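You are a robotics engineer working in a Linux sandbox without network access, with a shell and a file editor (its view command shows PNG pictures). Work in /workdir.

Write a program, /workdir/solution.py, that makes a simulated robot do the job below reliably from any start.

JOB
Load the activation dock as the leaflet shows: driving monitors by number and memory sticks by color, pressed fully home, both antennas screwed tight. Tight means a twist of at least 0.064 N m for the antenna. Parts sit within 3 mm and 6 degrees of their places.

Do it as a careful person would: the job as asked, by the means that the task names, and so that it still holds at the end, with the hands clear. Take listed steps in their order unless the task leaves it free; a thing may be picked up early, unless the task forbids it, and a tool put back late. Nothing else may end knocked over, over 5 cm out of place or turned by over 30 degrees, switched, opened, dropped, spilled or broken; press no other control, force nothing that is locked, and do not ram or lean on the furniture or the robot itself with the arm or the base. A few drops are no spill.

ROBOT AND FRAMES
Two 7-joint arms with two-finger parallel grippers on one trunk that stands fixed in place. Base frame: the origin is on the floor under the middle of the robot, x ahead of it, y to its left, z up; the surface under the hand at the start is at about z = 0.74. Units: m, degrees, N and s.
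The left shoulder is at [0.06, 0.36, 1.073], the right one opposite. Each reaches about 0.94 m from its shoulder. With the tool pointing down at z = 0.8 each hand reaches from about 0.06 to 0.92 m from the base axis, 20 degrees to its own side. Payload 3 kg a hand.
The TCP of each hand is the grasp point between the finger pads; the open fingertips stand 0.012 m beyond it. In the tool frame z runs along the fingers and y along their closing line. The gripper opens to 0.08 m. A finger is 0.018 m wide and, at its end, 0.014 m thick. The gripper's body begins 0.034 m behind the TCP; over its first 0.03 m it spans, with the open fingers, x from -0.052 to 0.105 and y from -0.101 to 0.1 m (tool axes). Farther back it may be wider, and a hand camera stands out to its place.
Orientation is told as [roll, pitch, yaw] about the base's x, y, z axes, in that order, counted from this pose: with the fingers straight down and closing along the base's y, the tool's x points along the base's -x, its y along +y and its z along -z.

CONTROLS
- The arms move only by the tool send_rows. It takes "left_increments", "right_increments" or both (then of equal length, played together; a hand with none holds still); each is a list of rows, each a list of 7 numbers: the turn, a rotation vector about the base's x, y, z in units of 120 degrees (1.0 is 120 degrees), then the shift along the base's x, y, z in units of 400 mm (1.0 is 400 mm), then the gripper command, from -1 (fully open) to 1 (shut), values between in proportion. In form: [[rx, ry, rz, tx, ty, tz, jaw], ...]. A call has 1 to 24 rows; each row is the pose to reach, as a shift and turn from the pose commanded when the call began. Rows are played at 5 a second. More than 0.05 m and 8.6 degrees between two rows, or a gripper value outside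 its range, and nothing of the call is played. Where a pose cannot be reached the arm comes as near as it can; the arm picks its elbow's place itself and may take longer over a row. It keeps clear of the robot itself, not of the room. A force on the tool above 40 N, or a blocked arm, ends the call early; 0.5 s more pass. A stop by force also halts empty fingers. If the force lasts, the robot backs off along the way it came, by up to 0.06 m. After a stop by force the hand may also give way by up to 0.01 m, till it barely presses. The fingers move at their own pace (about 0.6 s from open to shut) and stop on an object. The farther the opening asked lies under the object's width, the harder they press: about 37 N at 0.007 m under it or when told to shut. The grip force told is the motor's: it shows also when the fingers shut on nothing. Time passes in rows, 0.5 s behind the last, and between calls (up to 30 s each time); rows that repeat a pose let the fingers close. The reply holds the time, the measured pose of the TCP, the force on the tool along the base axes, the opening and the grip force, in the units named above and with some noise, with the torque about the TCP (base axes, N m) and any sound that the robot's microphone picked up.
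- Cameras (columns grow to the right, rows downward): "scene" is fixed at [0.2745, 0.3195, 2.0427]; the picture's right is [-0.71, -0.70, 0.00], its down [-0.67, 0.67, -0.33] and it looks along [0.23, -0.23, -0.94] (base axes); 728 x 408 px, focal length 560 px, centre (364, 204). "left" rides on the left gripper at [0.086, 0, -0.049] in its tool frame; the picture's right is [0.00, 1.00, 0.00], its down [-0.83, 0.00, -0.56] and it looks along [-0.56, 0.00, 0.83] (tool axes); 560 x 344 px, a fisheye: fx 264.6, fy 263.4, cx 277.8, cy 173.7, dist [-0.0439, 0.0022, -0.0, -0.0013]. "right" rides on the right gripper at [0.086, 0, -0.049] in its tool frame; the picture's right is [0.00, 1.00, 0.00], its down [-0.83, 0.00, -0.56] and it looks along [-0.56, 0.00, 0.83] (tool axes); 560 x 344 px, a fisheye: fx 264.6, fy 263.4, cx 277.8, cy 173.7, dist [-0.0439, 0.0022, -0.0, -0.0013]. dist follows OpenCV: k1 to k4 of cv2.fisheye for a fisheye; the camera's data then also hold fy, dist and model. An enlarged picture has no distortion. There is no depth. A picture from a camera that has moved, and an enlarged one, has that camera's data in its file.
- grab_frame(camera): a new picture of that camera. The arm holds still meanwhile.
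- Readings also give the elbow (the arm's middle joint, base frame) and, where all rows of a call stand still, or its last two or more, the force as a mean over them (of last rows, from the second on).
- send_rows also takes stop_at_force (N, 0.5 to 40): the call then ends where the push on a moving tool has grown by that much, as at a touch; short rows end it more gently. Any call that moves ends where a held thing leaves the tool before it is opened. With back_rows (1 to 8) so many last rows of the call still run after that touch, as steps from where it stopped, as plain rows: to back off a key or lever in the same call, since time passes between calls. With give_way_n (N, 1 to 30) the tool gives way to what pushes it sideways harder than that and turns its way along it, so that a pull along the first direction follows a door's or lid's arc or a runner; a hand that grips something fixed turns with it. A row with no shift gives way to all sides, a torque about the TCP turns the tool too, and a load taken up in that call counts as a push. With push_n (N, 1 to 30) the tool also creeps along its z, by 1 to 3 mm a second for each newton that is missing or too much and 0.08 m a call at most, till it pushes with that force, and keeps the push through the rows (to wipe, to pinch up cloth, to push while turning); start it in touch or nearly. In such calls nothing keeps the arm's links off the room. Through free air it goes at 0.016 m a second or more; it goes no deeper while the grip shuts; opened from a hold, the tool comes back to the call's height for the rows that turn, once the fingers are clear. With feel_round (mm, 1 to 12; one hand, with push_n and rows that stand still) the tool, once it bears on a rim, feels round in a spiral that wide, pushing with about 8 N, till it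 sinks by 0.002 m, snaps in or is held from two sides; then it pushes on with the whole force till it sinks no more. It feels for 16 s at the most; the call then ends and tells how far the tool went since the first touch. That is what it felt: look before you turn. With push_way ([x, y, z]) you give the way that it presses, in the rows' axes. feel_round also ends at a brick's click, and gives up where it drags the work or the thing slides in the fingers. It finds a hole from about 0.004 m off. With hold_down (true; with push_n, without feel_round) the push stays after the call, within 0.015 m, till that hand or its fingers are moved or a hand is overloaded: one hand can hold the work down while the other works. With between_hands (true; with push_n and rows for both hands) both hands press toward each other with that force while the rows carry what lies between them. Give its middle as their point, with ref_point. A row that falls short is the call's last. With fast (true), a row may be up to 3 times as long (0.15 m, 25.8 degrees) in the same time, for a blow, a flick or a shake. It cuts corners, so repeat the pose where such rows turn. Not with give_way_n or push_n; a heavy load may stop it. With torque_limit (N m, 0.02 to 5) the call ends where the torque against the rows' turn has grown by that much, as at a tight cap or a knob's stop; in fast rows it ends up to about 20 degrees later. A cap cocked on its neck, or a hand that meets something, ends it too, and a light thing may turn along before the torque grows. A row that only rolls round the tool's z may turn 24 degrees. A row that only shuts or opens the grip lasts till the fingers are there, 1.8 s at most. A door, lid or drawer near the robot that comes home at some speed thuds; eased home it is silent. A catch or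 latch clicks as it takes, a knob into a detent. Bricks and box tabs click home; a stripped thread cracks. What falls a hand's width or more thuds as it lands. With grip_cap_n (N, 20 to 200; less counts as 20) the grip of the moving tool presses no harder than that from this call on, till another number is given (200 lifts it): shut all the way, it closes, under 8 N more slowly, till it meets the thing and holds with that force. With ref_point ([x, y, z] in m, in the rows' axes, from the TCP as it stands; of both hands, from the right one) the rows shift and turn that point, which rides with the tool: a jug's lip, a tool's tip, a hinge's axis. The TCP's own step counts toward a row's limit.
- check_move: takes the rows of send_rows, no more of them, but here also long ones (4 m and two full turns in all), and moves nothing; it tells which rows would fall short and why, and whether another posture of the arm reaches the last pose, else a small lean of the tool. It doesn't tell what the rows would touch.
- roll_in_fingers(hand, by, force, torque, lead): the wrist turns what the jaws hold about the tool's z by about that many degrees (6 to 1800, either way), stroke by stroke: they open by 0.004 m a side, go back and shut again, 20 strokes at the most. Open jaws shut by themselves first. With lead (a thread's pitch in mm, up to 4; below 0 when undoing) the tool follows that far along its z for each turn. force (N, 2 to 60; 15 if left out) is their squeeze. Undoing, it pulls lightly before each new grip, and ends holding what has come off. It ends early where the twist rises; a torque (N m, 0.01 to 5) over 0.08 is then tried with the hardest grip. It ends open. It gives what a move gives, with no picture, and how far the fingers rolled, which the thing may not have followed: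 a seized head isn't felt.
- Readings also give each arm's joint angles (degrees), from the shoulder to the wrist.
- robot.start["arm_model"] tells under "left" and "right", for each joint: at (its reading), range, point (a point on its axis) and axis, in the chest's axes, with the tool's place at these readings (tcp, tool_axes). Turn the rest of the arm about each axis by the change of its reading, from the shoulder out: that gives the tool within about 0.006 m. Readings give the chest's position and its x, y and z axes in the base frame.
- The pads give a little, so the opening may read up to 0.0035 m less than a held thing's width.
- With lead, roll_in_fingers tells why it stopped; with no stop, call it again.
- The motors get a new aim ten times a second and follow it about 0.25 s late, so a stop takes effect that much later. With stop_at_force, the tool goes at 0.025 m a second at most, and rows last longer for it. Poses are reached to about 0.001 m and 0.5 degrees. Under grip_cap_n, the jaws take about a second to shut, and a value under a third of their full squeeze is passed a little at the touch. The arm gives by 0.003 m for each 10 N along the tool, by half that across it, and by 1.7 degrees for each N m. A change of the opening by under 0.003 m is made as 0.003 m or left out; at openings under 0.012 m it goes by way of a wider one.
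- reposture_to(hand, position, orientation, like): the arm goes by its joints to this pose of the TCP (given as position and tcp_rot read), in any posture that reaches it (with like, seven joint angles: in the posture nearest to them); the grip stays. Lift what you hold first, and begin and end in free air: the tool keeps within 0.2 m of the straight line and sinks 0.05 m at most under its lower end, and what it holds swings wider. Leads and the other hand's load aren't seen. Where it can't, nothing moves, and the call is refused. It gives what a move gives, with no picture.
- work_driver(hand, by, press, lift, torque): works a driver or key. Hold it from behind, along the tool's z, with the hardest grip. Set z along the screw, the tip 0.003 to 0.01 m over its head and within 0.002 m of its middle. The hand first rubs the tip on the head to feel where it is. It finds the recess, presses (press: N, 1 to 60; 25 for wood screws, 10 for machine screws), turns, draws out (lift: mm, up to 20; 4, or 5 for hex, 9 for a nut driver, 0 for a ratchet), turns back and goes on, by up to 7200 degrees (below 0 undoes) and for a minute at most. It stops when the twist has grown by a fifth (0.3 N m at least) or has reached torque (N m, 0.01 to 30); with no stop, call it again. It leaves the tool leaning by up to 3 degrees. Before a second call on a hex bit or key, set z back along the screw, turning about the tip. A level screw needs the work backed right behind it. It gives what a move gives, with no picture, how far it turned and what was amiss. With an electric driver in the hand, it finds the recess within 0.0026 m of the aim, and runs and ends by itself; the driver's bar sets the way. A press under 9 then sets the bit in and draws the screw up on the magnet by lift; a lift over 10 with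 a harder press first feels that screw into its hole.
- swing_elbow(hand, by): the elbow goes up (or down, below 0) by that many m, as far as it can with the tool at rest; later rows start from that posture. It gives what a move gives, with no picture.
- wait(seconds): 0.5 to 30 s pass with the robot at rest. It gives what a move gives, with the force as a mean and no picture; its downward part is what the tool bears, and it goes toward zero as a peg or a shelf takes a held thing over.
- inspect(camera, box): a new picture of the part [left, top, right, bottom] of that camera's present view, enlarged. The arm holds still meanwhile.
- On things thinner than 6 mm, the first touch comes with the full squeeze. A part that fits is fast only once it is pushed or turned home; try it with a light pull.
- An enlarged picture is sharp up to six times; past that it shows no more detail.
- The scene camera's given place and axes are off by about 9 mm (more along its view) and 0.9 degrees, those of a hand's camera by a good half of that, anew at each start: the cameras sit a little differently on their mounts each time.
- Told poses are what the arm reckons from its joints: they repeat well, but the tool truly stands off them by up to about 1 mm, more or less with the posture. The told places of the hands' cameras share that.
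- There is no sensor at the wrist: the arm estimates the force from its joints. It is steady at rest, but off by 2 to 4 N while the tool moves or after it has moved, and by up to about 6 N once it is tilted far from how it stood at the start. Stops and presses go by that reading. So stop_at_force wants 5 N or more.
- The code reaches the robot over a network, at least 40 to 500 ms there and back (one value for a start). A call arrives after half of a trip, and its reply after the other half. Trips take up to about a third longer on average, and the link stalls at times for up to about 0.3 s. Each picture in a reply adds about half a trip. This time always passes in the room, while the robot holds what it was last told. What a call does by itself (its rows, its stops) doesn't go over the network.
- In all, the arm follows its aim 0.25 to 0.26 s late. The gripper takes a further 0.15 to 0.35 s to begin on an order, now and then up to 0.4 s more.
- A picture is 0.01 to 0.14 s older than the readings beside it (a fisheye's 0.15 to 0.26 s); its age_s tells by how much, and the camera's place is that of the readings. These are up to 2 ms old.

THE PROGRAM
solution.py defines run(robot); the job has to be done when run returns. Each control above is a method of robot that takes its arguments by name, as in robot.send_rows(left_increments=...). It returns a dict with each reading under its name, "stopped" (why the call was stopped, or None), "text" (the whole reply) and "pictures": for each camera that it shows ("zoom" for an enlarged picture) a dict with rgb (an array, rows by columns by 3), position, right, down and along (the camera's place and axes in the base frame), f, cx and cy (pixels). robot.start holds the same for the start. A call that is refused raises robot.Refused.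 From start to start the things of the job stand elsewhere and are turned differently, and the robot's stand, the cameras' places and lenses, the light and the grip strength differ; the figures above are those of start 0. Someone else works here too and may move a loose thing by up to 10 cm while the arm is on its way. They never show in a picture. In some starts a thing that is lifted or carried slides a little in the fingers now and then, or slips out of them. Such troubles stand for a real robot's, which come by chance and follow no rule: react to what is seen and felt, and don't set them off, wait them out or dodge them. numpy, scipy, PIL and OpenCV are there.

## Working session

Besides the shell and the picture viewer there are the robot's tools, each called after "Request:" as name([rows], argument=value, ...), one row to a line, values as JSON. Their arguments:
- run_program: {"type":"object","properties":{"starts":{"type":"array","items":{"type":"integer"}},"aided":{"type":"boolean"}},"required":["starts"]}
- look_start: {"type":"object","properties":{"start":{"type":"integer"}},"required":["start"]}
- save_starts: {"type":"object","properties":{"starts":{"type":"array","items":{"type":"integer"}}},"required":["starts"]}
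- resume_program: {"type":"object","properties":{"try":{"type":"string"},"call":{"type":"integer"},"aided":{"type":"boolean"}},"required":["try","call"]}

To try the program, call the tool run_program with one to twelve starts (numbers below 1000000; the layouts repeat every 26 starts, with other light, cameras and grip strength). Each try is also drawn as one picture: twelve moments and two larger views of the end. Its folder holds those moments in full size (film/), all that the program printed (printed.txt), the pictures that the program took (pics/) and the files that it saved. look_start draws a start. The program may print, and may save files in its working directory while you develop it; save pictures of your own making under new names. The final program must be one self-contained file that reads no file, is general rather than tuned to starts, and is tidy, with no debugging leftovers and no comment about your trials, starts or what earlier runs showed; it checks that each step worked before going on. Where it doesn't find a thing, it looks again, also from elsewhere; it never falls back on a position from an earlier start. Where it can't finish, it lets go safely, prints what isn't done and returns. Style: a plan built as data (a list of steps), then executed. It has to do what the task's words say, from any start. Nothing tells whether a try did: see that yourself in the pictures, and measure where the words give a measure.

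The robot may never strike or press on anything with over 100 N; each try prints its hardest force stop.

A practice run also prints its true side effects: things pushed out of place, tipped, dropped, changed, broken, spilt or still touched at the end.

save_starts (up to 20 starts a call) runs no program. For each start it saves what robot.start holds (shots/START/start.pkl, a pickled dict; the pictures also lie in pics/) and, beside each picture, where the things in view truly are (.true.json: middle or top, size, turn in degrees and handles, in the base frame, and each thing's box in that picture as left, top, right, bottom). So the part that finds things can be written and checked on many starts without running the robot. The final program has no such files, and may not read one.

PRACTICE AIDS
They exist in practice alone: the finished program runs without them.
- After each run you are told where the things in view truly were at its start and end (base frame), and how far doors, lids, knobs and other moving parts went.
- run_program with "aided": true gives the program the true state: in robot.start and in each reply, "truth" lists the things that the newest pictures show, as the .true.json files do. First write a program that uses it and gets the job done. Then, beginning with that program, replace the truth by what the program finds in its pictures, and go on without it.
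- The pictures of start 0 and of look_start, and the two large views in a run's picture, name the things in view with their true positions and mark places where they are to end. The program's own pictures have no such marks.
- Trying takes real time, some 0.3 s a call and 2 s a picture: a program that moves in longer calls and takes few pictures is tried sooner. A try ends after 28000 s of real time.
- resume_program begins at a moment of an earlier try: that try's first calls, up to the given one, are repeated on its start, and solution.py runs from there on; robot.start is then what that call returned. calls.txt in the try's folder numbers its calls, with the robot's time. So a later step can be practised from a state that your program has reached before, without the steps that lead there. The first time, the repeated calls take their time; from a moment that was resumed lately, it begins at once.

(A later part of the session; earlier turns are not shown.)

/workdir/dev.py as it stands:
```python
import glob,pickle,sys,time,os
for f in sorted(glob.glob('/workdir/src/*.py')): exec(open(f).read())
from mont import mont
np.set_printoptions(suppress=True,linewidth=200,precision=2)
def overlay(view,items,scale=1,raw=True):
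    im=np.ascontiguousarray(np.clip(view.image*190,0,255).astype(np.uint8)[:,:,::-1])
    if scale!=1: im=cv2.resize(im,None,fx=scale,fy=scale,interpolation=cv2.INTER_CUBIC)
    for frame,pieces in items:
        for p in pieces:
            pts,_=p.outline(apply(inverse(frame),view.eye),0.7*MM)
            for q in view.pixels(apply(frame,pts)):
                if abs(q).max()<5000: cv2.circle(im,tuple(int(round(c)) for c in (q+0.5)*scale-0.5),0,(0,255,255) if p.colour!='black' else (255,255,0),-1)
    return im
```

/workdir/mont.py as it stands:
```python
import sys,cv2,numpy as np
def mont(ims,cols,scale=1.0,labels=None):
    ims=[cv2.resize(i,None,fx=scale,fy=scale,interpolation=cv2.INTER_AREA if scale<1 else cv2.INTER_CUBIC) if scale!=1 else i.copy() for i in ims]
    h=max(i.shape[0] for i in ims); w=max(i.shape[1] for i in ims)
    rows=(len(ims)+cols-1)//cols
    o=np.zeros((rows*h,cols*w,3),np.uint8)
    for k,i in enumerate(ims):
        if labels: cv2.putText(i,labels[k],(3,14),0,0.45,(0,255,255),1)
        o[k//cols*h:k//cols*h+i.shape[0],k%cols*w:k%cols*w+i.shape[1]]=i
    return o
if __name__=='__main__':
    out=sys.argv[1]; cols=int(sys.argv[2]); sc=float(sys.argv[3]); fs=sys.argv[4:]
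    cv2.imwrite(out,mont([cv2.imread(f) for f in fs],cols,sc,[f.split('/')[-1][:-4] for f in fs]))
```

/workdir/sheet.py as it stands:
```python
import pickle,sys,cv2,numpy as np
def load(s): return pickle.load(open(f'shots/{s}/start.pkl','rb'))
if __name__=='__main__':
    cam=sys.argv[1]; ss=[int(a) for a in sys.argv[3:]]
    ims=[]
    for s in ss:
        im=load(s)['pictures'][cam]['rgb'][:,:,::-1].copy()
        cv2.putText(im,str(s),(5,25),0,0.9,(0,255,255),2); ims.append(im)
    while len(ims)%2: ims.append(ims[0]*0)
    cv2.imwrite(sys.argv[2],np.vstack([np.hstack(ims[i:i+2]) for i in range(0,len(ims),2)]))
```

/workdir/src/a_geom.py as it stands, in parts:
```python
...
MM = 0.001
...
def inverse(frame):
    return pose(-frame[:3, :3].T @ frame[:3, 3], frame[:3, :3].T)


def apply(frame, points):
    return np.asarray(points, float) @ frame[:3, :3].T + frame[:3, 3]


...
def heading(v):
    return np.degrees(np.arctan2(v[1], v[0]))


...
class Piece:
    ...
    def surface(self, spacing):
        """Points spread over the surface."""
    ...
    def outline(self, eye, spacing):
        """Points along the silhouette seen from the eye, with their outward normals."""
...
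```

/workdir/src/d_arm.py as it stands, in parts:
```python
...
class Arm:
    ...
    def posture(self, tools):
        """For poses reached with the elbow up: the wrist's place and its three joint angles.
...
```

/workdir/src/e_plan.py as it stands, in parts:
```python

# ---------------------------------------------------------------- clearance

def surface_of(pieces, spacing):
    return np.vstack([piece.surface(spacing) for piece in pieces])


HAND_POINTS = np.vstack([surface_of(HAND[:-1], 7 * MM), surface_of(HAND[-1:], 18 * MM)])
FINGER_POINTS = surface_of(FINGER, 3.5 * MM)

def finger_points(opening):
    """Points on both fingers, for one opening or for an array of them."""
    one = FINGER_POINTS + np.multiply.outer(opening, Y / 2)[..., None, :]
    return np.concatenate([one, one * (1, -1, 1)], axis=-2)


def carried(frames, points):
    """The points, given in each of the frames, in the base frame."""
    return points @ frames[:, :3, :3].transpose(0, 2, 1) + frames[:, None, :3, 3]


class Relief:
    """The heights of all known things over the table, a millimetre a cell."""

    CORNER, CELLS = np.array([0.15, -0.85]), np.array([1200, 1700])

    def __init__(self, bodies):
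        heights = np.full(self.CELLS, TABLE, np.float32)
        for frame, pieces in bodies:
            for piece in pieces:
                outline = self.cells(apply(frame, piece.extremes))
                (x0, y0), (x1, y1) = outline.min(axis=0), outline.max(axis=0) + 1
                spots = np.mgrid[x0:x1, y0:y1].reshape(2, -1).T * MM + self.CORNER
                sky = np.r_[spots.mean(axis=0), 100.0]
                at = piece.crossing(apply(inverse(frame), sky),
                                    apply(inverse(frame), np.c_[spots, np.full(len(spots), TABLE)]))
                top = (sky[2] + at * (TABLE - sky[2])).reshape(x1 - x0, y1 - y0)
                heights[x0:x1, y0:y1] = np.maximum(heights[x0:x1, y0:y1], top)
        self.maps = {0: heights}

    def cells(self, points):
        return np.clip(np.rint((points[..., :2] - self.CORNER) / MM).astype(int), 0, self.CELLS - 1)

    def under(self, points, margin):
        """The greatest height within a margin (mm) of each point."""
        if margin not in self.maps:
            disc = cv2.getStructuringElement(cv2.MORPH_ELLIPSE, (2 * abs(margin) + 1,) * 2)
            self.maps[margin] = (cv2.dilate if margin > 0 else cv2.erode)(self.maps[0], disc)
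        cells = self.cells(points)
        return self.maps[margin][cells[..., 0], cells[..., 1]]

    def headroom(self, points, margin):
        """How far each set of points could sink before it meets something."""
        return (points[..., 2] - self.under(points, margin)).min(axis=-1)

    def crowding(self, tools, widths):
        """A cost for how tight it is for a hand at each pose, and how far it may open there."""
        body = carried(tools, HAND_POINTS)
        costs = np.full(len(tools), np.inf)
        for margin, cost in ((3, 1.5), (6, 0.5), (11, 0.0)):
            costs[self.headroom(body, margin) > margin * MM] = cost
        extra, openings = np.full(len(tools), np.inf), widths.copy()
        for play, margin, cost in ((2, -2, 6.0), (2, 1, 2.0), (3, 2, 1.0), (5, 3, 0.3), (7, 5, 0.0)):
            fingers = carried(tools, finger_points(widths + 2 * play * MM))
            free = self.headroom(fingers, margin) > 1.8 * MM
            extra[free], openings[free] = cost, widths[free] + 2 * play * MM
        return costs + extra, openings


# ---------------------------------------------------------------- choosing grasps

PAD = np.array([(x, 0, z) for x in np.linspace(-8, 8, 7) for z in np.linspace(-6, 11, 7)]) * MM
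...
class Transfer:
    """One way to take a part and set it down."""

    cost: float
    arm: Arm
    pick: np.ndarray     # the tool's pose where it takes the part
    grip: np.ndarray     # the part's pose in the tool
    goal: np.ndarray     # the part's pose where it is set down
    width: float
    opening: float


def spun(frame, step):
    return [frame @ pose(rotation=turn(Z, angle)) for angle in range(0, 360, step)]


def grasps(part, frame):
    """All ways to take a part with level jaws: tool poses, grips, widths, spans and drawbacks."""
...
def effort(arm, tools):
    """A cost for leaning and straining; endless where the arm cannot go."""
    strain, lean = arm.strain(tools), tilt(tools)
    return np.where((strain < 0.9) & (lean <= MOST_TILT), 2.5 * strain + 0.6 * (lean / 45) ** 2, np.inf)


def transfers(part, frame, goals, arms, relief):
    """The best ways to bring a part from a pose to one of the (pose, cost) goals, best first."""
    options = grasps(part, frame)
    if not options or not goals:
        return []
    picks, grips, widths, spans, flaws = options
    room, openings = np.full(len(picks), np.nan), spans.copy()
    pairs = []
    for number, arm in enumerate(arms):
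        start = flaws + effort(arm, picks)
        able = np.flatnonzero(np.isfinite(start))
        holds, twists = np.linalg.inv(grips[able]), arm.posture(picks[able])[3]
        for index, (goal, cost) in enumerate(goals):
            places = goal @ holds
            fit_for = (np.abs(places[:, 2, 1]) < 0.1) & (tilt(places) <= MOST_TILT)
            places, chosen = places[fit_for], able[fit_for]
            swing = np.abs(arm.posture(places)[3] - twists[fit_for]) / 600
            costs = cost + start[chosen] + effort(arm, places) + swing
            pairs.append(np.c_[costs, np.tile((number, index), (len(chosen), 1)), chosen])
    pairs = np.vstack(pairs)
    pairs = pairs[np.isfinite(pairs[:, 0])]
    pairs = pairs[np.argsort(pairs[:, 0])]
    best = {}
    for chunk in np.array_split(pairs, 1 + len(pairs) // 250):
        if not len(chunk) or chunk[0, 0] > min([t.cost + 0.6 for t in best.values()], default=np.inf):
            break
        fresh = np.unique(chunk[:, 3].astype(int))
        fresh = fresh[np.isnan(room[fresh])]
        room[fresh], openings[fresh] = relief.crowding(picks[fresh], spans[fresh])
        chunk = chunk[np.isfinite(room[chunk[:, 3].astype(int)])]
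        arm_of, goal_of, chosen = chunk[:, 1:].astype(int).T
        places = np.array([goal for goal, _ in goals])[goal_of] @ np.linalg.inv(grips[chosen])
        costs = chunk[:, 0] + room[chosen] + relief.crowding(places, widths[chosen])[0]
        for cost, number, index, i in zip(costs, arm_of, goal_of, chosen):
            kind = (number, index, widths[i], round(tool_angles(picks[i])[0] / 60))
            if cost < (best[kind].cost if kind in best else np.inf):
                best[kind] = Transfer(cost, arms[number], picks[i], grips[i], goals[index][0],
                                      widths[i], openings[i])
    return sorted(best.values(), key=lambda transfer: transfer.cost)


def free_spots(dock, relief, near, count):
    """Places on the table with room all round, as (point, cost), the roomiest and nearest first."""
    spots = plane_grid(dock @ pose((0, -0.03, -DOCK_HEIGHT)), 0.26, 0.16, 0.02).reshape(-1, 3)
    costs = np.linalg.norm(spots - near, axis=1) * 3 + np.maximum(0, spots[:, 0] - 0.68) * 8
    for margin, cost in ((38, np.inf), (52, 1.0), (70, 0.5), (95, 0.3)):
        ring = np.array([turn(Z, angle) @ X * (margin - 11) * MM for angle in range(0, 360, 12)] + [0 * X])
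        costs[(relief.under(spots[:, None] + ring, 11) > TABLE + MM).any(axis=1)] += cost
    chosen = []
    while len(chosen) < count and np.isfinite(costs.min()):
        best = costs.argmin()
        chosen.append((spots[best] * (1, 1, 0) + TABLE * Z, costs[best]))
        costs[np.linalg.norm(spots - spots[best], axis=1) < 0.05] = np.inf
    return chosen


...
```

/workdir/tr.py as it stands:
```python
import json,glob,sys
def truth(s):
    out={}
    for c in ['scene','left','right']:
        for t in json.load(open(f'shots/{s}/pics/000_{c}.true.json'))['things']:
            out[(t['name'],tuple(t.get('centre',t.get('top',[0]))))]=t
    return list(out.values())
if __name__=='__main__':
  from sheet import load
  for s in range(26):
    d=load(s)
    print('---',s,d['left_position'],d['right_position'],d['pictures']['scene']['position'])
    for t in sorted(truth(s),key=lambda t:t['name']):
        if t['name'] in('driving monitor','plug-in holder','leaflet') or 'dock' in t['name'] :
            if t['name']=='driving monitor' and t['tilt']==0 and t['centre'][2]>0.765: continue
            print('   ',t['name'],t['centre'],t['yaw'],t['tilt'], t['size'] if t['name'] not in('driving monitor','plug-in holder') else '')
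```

```bash
cd /workdir && python - <<'E'
s=open('/workdir/src/e_plan.py').read()
a=s.index('def transfers('); b=s.index('def free_spots')
s=s[:a]+'''def transfers(part, frame, goals, arms, relief):
    """The best ways to bring a part from a pose to one of the (pose, cost) goals, best first."""
    options = grasps(part, frame)
    if not options or not goals:
        return []
    picks, grips, widths, spans, flaws = options
    targets, holds = np.array([goal for goal, _ in goals]), np.linalg.inv(grips)
    pairs = [np.empty((0, 4))]
    for number, arm in enumerate(arms):
        start = flaws + effort(arm, picks)
        for index, (goal, cost) in enumerate(goals):
            ups = goal[2, :3] @ holds[:, :3, :3]
            able = np.flatnonzero(np.isfinite(start) & (np.abs(ups[:, 1]) < 0.1) & (ups[:, 2] < -0.4))
            costs = cost + start[able] + effort(arm, goal @ holds[able])
            pairs.append(np.c_[costs, np.tile((number, index), (len(able), 1)), able][np.isfinite(costs)])
    costs, (arm_of, goal_of, grasp_of) = np.vstack(pairs)[:, 0], np.vstack(pairs)[:, 1:].astype(int).T
    room, openings = np.full(len(picks), np.inf), spans.copy()
    used = np.unique(grasp_of)
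    room[used], openings[used] = relief.crowding(picks[used], spans[used])
    costs += room[grasp_of]
    order = np.argsort(costs)[:min(np.isfinite(costs).sum(), 8000)]
    best = {}
    for first in range(0, len(order), 200):
        batch = order[first:first + 200]
        if costs[batch[0]] > min([transfer.cost + 0.4 for transfer in best.values()], default=np.inf):
            break
        places = targets[goal_of[batch]] @ holds[grasp_of[batch]]
        totals = costs[batch] + relief.crowding(places, widths[grasp_of[batch]])[0]
        for total, place, number, index, i in zip(totals, places, *(of[batch] for of in (arm_of, goal_of, grasp_of))):
            kind = (number, index, widths[i], round(heading(picks[i, :3, 1]) / 60))
            if total < (best[kind].cost if kind in best else np.inf):
                best[kind] = Transfer(total, arms[number], picks[i], grips[i], targets[index],
                                      widths[i], openings[i])
    for transfer in best.values():
        twists = transfer.arm.posture(np.array([transfer.pick, transfer.place]))[3]
        transfer.cost += np.ptp(twists) / 500
    return sorted(best.values(), key=lambda transfer: transfer.cost)


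'''+s[b:]
s=s.replace('''    opening: float

''','''    opening: float

    @property
    def place(self):
        return self.goal @ inverse(self.grip)

''',1)
a=s.index('    def crowding'); b=s.index('# ------',a)
s=s[:a]+'''    def crowding(self, tools, widths):
        """A cost for how tight it is for a hand at each pose, and how far it may open there."""
        costs, openings = np.full(len(tools), np.inf), widths.copy()
        todo = np.arange(len(tools))
        for play, margin, cost in ((7, 5, 0.0), (5, 3, 0.3), (3, 2, 1.0), (2, 1, 2.0), (2, -2, 6.0)):
            openings[todo] = widths[todo] + 2 * play * MM
            free = self.headroom(carried(tools[todo], finger_points(openings[todo])), margin) > 1.8 * MM
            costs[todo[free]], todo = cost, todo[~free]
        todo = np.flatnonzero(np.isfinite(costs))
        for margin, cost in ((11, 0.5), (6, 1.0), (3, np.inf)):
            todo = todo[self.headroom(carried(tools[todo], HAND_POINTS), margin) < margin * MM]
            costs[todo] += cost
        return costs, openings


'''+s[b:]
s=s.replace('''    return points @ frames[:, :3, :3].transpose(0, 2, 1) + frames[:, None, :3, 3]''','''    frames = np.float32(frames)
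    return np.float32(points) @ frames[:, :3, :3].transpose(0, 2, 1) + frames[:, None, :3, 3]''')
s=s.replace('''        return np.clip(np.rint((points[..., :2] - self.CORNER) / MM).astype(int), 0, self.CELLS - 1)
''','''        return tuple(np.int32(np.clip((points[..., axis] - corner) / MM + 0.5, 0, cells - 1))
                     for axis, (corner, cells) in enumerate(zip(self.CORNER, self.CELLS)))
''')
s=s.replace('''        cells = self.cells(points)
        return self.maps[margin][cells[..., 0], cells[..., 1]]''','''        return self.maps[margin][self.cells(points)]''')
s=s.replace('''                outline = self.cells(apply(frame, piece.extremes))
                (x0, y0), (x1, y1) = outline.min(axis=0), outline.max(axis=0) + 1
''','''                (x0, x1), (y0, y1) = ((cells.min(), cells.max() + 1)
                                      for cells in self.cells(apply(frame, piece.extremes)))
''')
s=s.replace("CORNER, CELLS = np.array([0.15, -0.85]), np.array([1200, 1700])","CORNER, CELLS = (0.2, -0.8), (1100, 1500)")
s=s.replace('''HAND_POINTS = np.vstack([surface_of(HAND[:-1], 7 * MM), surface_of(HAND[-1:], 18 * MM)])
FINGER_POINTS = surface_of(FINGER, 3.5 * MM)''','''HAND_POINTS = np.vstack([surface_of(HAND[:-1], 9 * MM), surface_of(HAND[-1:], 25 * MM)])
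FINGER_POINTS = surface_of(FINGER, 5.5 * MM)''')
s=s.replace('''    return np.vstack([piece.surface(spacing) for piece in pieces])''','''    return np.vstack([points for piece in pieces for points in (piece.extremes, piece.surface(spacing))])''')
open('/workdir/src/e_plan.py','w').write(s)
E
export OMP_NUM_THREADS=1 OPENBLAS_NUM_THREADS=1; python -c "
from dev import *
print(HAND_POINTS.shape,FINGER_POINTS.shape)"; timeout 500 python -m cProfile -s tottime t14.py 1 0 20 | head -24
```

```text
(1406, 3) (218, 3)
0 m:l4.0(52,-38)>l0.2(8,8) m:r4.0(-28,62)>l0.3(8,8) m:l6.5(4,4)>l4.3(52,-38)>l0.3 m:l0.1 m:r0.1 m:l0.1 p:l0.4(-8,-8) p:l0.3(8,8) a:r0.0 a:l0.0 15s
20 m:l4.9>l4.1(52,-38)>l0.6(-8,-8) m:l5.0(-32,58)>r1.5(32,32) m:l6.9(-8,-8)>l3.9(52,-38)>r0.2(-8,-8) m:r6.6(-20,-20)>l3.9(52,-38)>l0.2 m:l6.9(28,28)>l3.6(-32,58)>r0.3 m:r0.0 p:r1.6(24,24) p:l1.9(-16,-16) a:r0.0 a:l0.1(-8,-8) 33s
         15992002 function calls (15977343 primitive calls) in 48.629 seconds

   Ordered by: internal time

   ncalls  tottime  percall  cumtime  percall filename:lineno(function)
    47416   10.190    0.000   10.211    0.000 <string>:19(carried)
     9724    6.373    0.001   11.130    0.001 <string>:48(under)
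   372387    6.105    0.000    6.105    0.000 {method 'reduce' of 'numpy.ufunc' objects}
     5995    2.547    0.000    2.574    0.000 <string>:13(finger_points)
       98    2.470    0.025    8.396    0.086 <string>:101(grasps)
    32463    2.308    0.000    2.760    0.000 <string>:45(<genexpr>)
      198    1.912    0.010    1.912    0.010 {dilate}
       98    1.743    0.018   44.971    0.459 <string>:143(transfers)
     7872    1.655    0.000   10.635    0.001 <string>:59(posture)
   126176    1.615    0.000    5.094    0.000 numeric.py:1556(cross)
   757410    1.177    0.000    1.853    0.000 numeric.py:1420(normalize_axis_tuple)
   378692    0.783    0.000    2.983    0.000 numeric.py:1482(moveaxis)
   193522    0.721    0.000    2.453    0.000 _linalg.py:2623(norm)
     9592    0.683    0.000   10.931    0.001 <string>:55(headroom)
   142407    0.671    0.000    2.518    0.000 <string>:26(unit)
    12706    0.645    0.000    0.744    0.000 _linalg.py:557(inv)
     1097    0.498    0.000    1.561    0.001 <string>:139(crossing)
```

```bash
cd /workdir && sed -i 's/2.5 \* strain + 0.6 \* (lean \/ 45) \*\* 2, np.inf)/2.5 * strain + lean \/ 50, np.inf)/' src/e_plan.py && export OMP_NUM_THREADS=1 OPENBLAS_NUM_THREADS=1; (python t14.py 1 > v/o1.txt 2>&1 &  python t14.py -1 > v/o2.txt 2>&1; wait); python - <<'E'
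import re
for f in('v/o1.txt','v/o2.txt'):
    for l in open('/workdir/'+f):
        w=l.split(); out=[x for x in w[1:-1] if 'NONE' in x or x.count('>')>1 or max(map(float,re.findall(r'[lr](\d+\.\d)',x)))>(6.5 if '>' in x else 3)]
        print(w[0],w[-1],*out)
E
```

```text
0 14s m:l6.9>l4.5(52,-38)>l0.3
1 18s m:r7.2>l4.5(52,-38)>r0.4 m:r6.4>r4.6(52,-38)>r0.2 m:l4.4 p:l3.7(-24,-24)
2 27s m:l5.2>l4.2(-32,58)>l0.7 m:l6.0(4,4)>l4.6(52,-38)>l0.4 m:l9.2(8,8)>l4.2(-32,58)>r0.3
3 11s m:r10.6(24,24)>l4.0(-28,62)>r3.7(16,16) m:r3.9(-16,-16) m:l3.8(-8,-8)
4 29s m:r6.0>l4.8(52,-38)>r0.2 m:r6.3>l4.6(52,-38)>r0.3 m:l7.0>r4.5(52,-38)>r0.2
5 29s m:l5.4>r4.1(-32,58)>l0.7(8,8) m:l6.3(16,16)>r4.2(-32,58)>l1.1 m:r6.4>l4.6(52,-38)>r0.2
6 16s m:r5.0>l4.1(-28,62)>r0.3 m:l7.0(-32,58)>r0.3
7 24s m:r13.6(-4,-4)>r4.2(-32,58)>l1.4 m:r10.2(24,24)>l4.5(52,-38)>r0.7(-8,-8) m:l9.4(28,28)>r4.0(-32,58)>l0.7
8 21s m:l6.0>r4.1(-32,58)>l0.4 m:l11.3(12,12)>l4.7(-32,58)>l0.9
9 6s m:r7.3(-24,66)>l0.7 m:l3.6(32,32)
10 17s m:l5.3(4,4)>r4.1(-32,58)>r2.5(24,24) m:r8.6(-24,66)>r1.8(32,32) m:l8.8(28,28)>r4.4(52,-38)>l0.2
11 13s m:r7.7(16,16)>l4.6(52,-38)>r0.5(-8,-8)
12 14s m:l5.4>l4.5(52,-38)>l2.6(16,16) m:l11.5(-16,-16)>r4.7(-32,58)>l3.3(24,24) m:l3.6(24,24) m:r5.9(-24,-24)
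13 6s
14 24s m:r6.1>r4.5(52,-38)>r0.3 m:l8.3>r4.6(52,-38)>r0.5 m:r6.5(4,4)>r4.5(52,-38)>l0.2
15 13s m:l7.0(-4,-4)>r4.6(52,-38)>l0.4
16 17s m:l7.9(-4,-4)>r4.1(-28,62)>r1.8(32,32) m:r7.5(28,28)>r4.2(-32,58)>l0.6
17 12s m:l6.6(48,-42)>l0.2 m:r6.3>r4.6(52,-38)>r0.2
18 20s m:l6.7>l4.6(52,-38)>r0.4 m:r8.3(4,4)>r4.3(-32,58)>r0.2
19 24s m:r5.1>l4.1(-28,62)>l1.4(-8,-8) m:l5.0>l4.1(-32,58)>r1.9(32,32) m:r9.9(8,8)>r4.3(-32,58)>l0.3
20 29s m:l5.5>l4.7(52,-38)>l0.9(-8,-8) m:l7.8(-8,-8)>l4.5(52,-38)>r0.5(-8,-8) m:r7.8(-20,-20)>l4.4(52,-38)>l0.2 m:l8.1(28,28)>l4.1(-32,58)>r0.3
21 18s m:r5.3>l4.5(52,-38)>l0.5 m:l8.2>r4.6(52,-38)>r0.3
22 19s m:l5.2>l4.1(-32,58)>l1.5(-8,-8) m:l5.2>l4.2(-28,62)>r1.1(-8,-8) p:l3.8(32,32)
23 10s m:l6.8(4,4)>r4.3(-28,62)>l3.4(-16,-16) m:r3.7(16,16) p:r5.5(32,32) p:l3.1(-16,-16)
24 17s m:r7.7>l4.1(-32,58)>l2.0(-8,-8) m:l8.0(8,8)>r3.9(-28,62)>l0.7
25 20s m:r5.0>r4.2(-32,58)>r1.0(-8,-8) m:r7.1>l4.1(-28,62)>r1.5(8,8) m:r8.5(-20,59)>l0.4
0 14s m:l7.2(-24,66)>r0.1 m:r6.9>l4.2(-32,58)>r0.1
1 21s m:r6.4>l4.8(52,-38)>r0.5(8,8) m:r11.5(-4,-4)>r4.6(52,-38)>r0.3 p:l3.7(-24,-24)
2 13s m:l8.0(16,16)>l4.5(52,-38)>r0.2
3 19s m:r10.5(24,24)>r3.9(-28,62)>r0.4(-8,-8) m:l7.0>l4.4(52,-38)>l0.2 m:l3.3(-16,-16) m:l4.8(-24,-24)
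4 19s m:l8.2(-4,-4)>l5.1(52,-38)>r0.4 m:r7.2>r4.6(-28,62)>r0.3
5 20s m:r6.5>r4.5(52,-38)>r0.2 m:l6.3(12,12)>r4.5(52,-38)>r0.2
6 23s m:l8.0(-4,-4)>r6.7(52,-38)>r0.0 m:l5.0>l4.1(-32,58)>r0.3
7 25s m:l10.1(28,28)>r4.5(-32,58)>l0.1 m:r10.4(24,24)>r4.3(-28,62)>l0.1 m:r9.3(12,12)>l4.0(-32,58)>l0.2
8 31s m:l9.8(12,12)>l4.4(-32,58)>l0.1 m:l7.0(4,4)>l4.2(-32,58)>l0.1 m:r5.0>l4.1(-32,58)>l0.5(8,8) m:r5.4>l4.6(52,-38)>l0.3
9 6s m:l3.8(32,32)
10 18s m:l8.0(28,28)>l4.1(-28,62)>r0.1 m:r7.9(-12,-12)>l4.0(-28,62)>r0.1 m:r6.7(-32,58)>l0.1 m:l3.2(-32,-32)
11 13s m:r7.2(-24,66)>l0.1 m:l6.8(8,8)>l4.1(-32,58)>r0.1
12 11s m:l11.0(-20,-20)>r4.1(-32,58)>l0.6(-8,-8) m:r7.6(-24,-24)>l2.6(24,24) m:l5.1(16,16)
13 12s m:l7.3(4,4)>l4.1(-32,58)>l0.1
14 22s m:r7.2(4,4)>l4.8(52,-38)>l0.2 m:l7.8(-8,-8)>r4.0(-28,62)>l0.1 m:r6.0(12,12)>r4.0(-28,62)>l0.1
15 7s
16 17s m:r8.4(20,20)>l4.9(-28,62)>r0.1 m:r5.7>r4.7(52,-38)>l0.3
17 17s m:r6.3>l4.5(52,-38)>r0.2 m:r5.5>r4.4(52,-38)>r0.2
18 34s m:r8.9(-12,-12)>l4.8(-28,62)>l0.2 m:l7.4(4,4)>l5.2(52,-38)>r0.2 m:l5.1>l4.2(-32,58)>l0.4 m:r5.0>r4.2(-32,58)>r0.2
19 17s m:r9.0(-16,-16)>r4.1(-28,62)>r0.8 m:l9.5(12,12)>r4.2(-28,62)>r0.5(-8,-8)
20 22s m:l9.2(20,20)>r5.0(-32,58)>r0.4 m:r9.0(20,20)>r5.0(-32,58)>l0.1 m:l8.2(-24,66)>l0.1 m:l6.4>r5.1(-32,58)>r0.7 m:r3.7(-16,-16)
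21 12s m:l8.0(-4,-4)>l5.8(-24,66)>r0.1
22 5s m:l4.7(-8,-8) m:l3.5(24,24) p:l3.8(32,32)
23 9s m:l9.6(4,4)>r6.9(-32,58)>r1.0(8,8) m:r5.1(-16,-16) m:l5.9(16,16) m:l3.7(24,24) p:r5.5(32,32) p:l3.1(-16,-16)
24 16s m:l8.6(-4,-4)>r4.5(-28,62)>l0.1 m:r8.1>r4.5(-28,62)>l0.1
25 7s m:r7.8(-24,66)>r0.2
```

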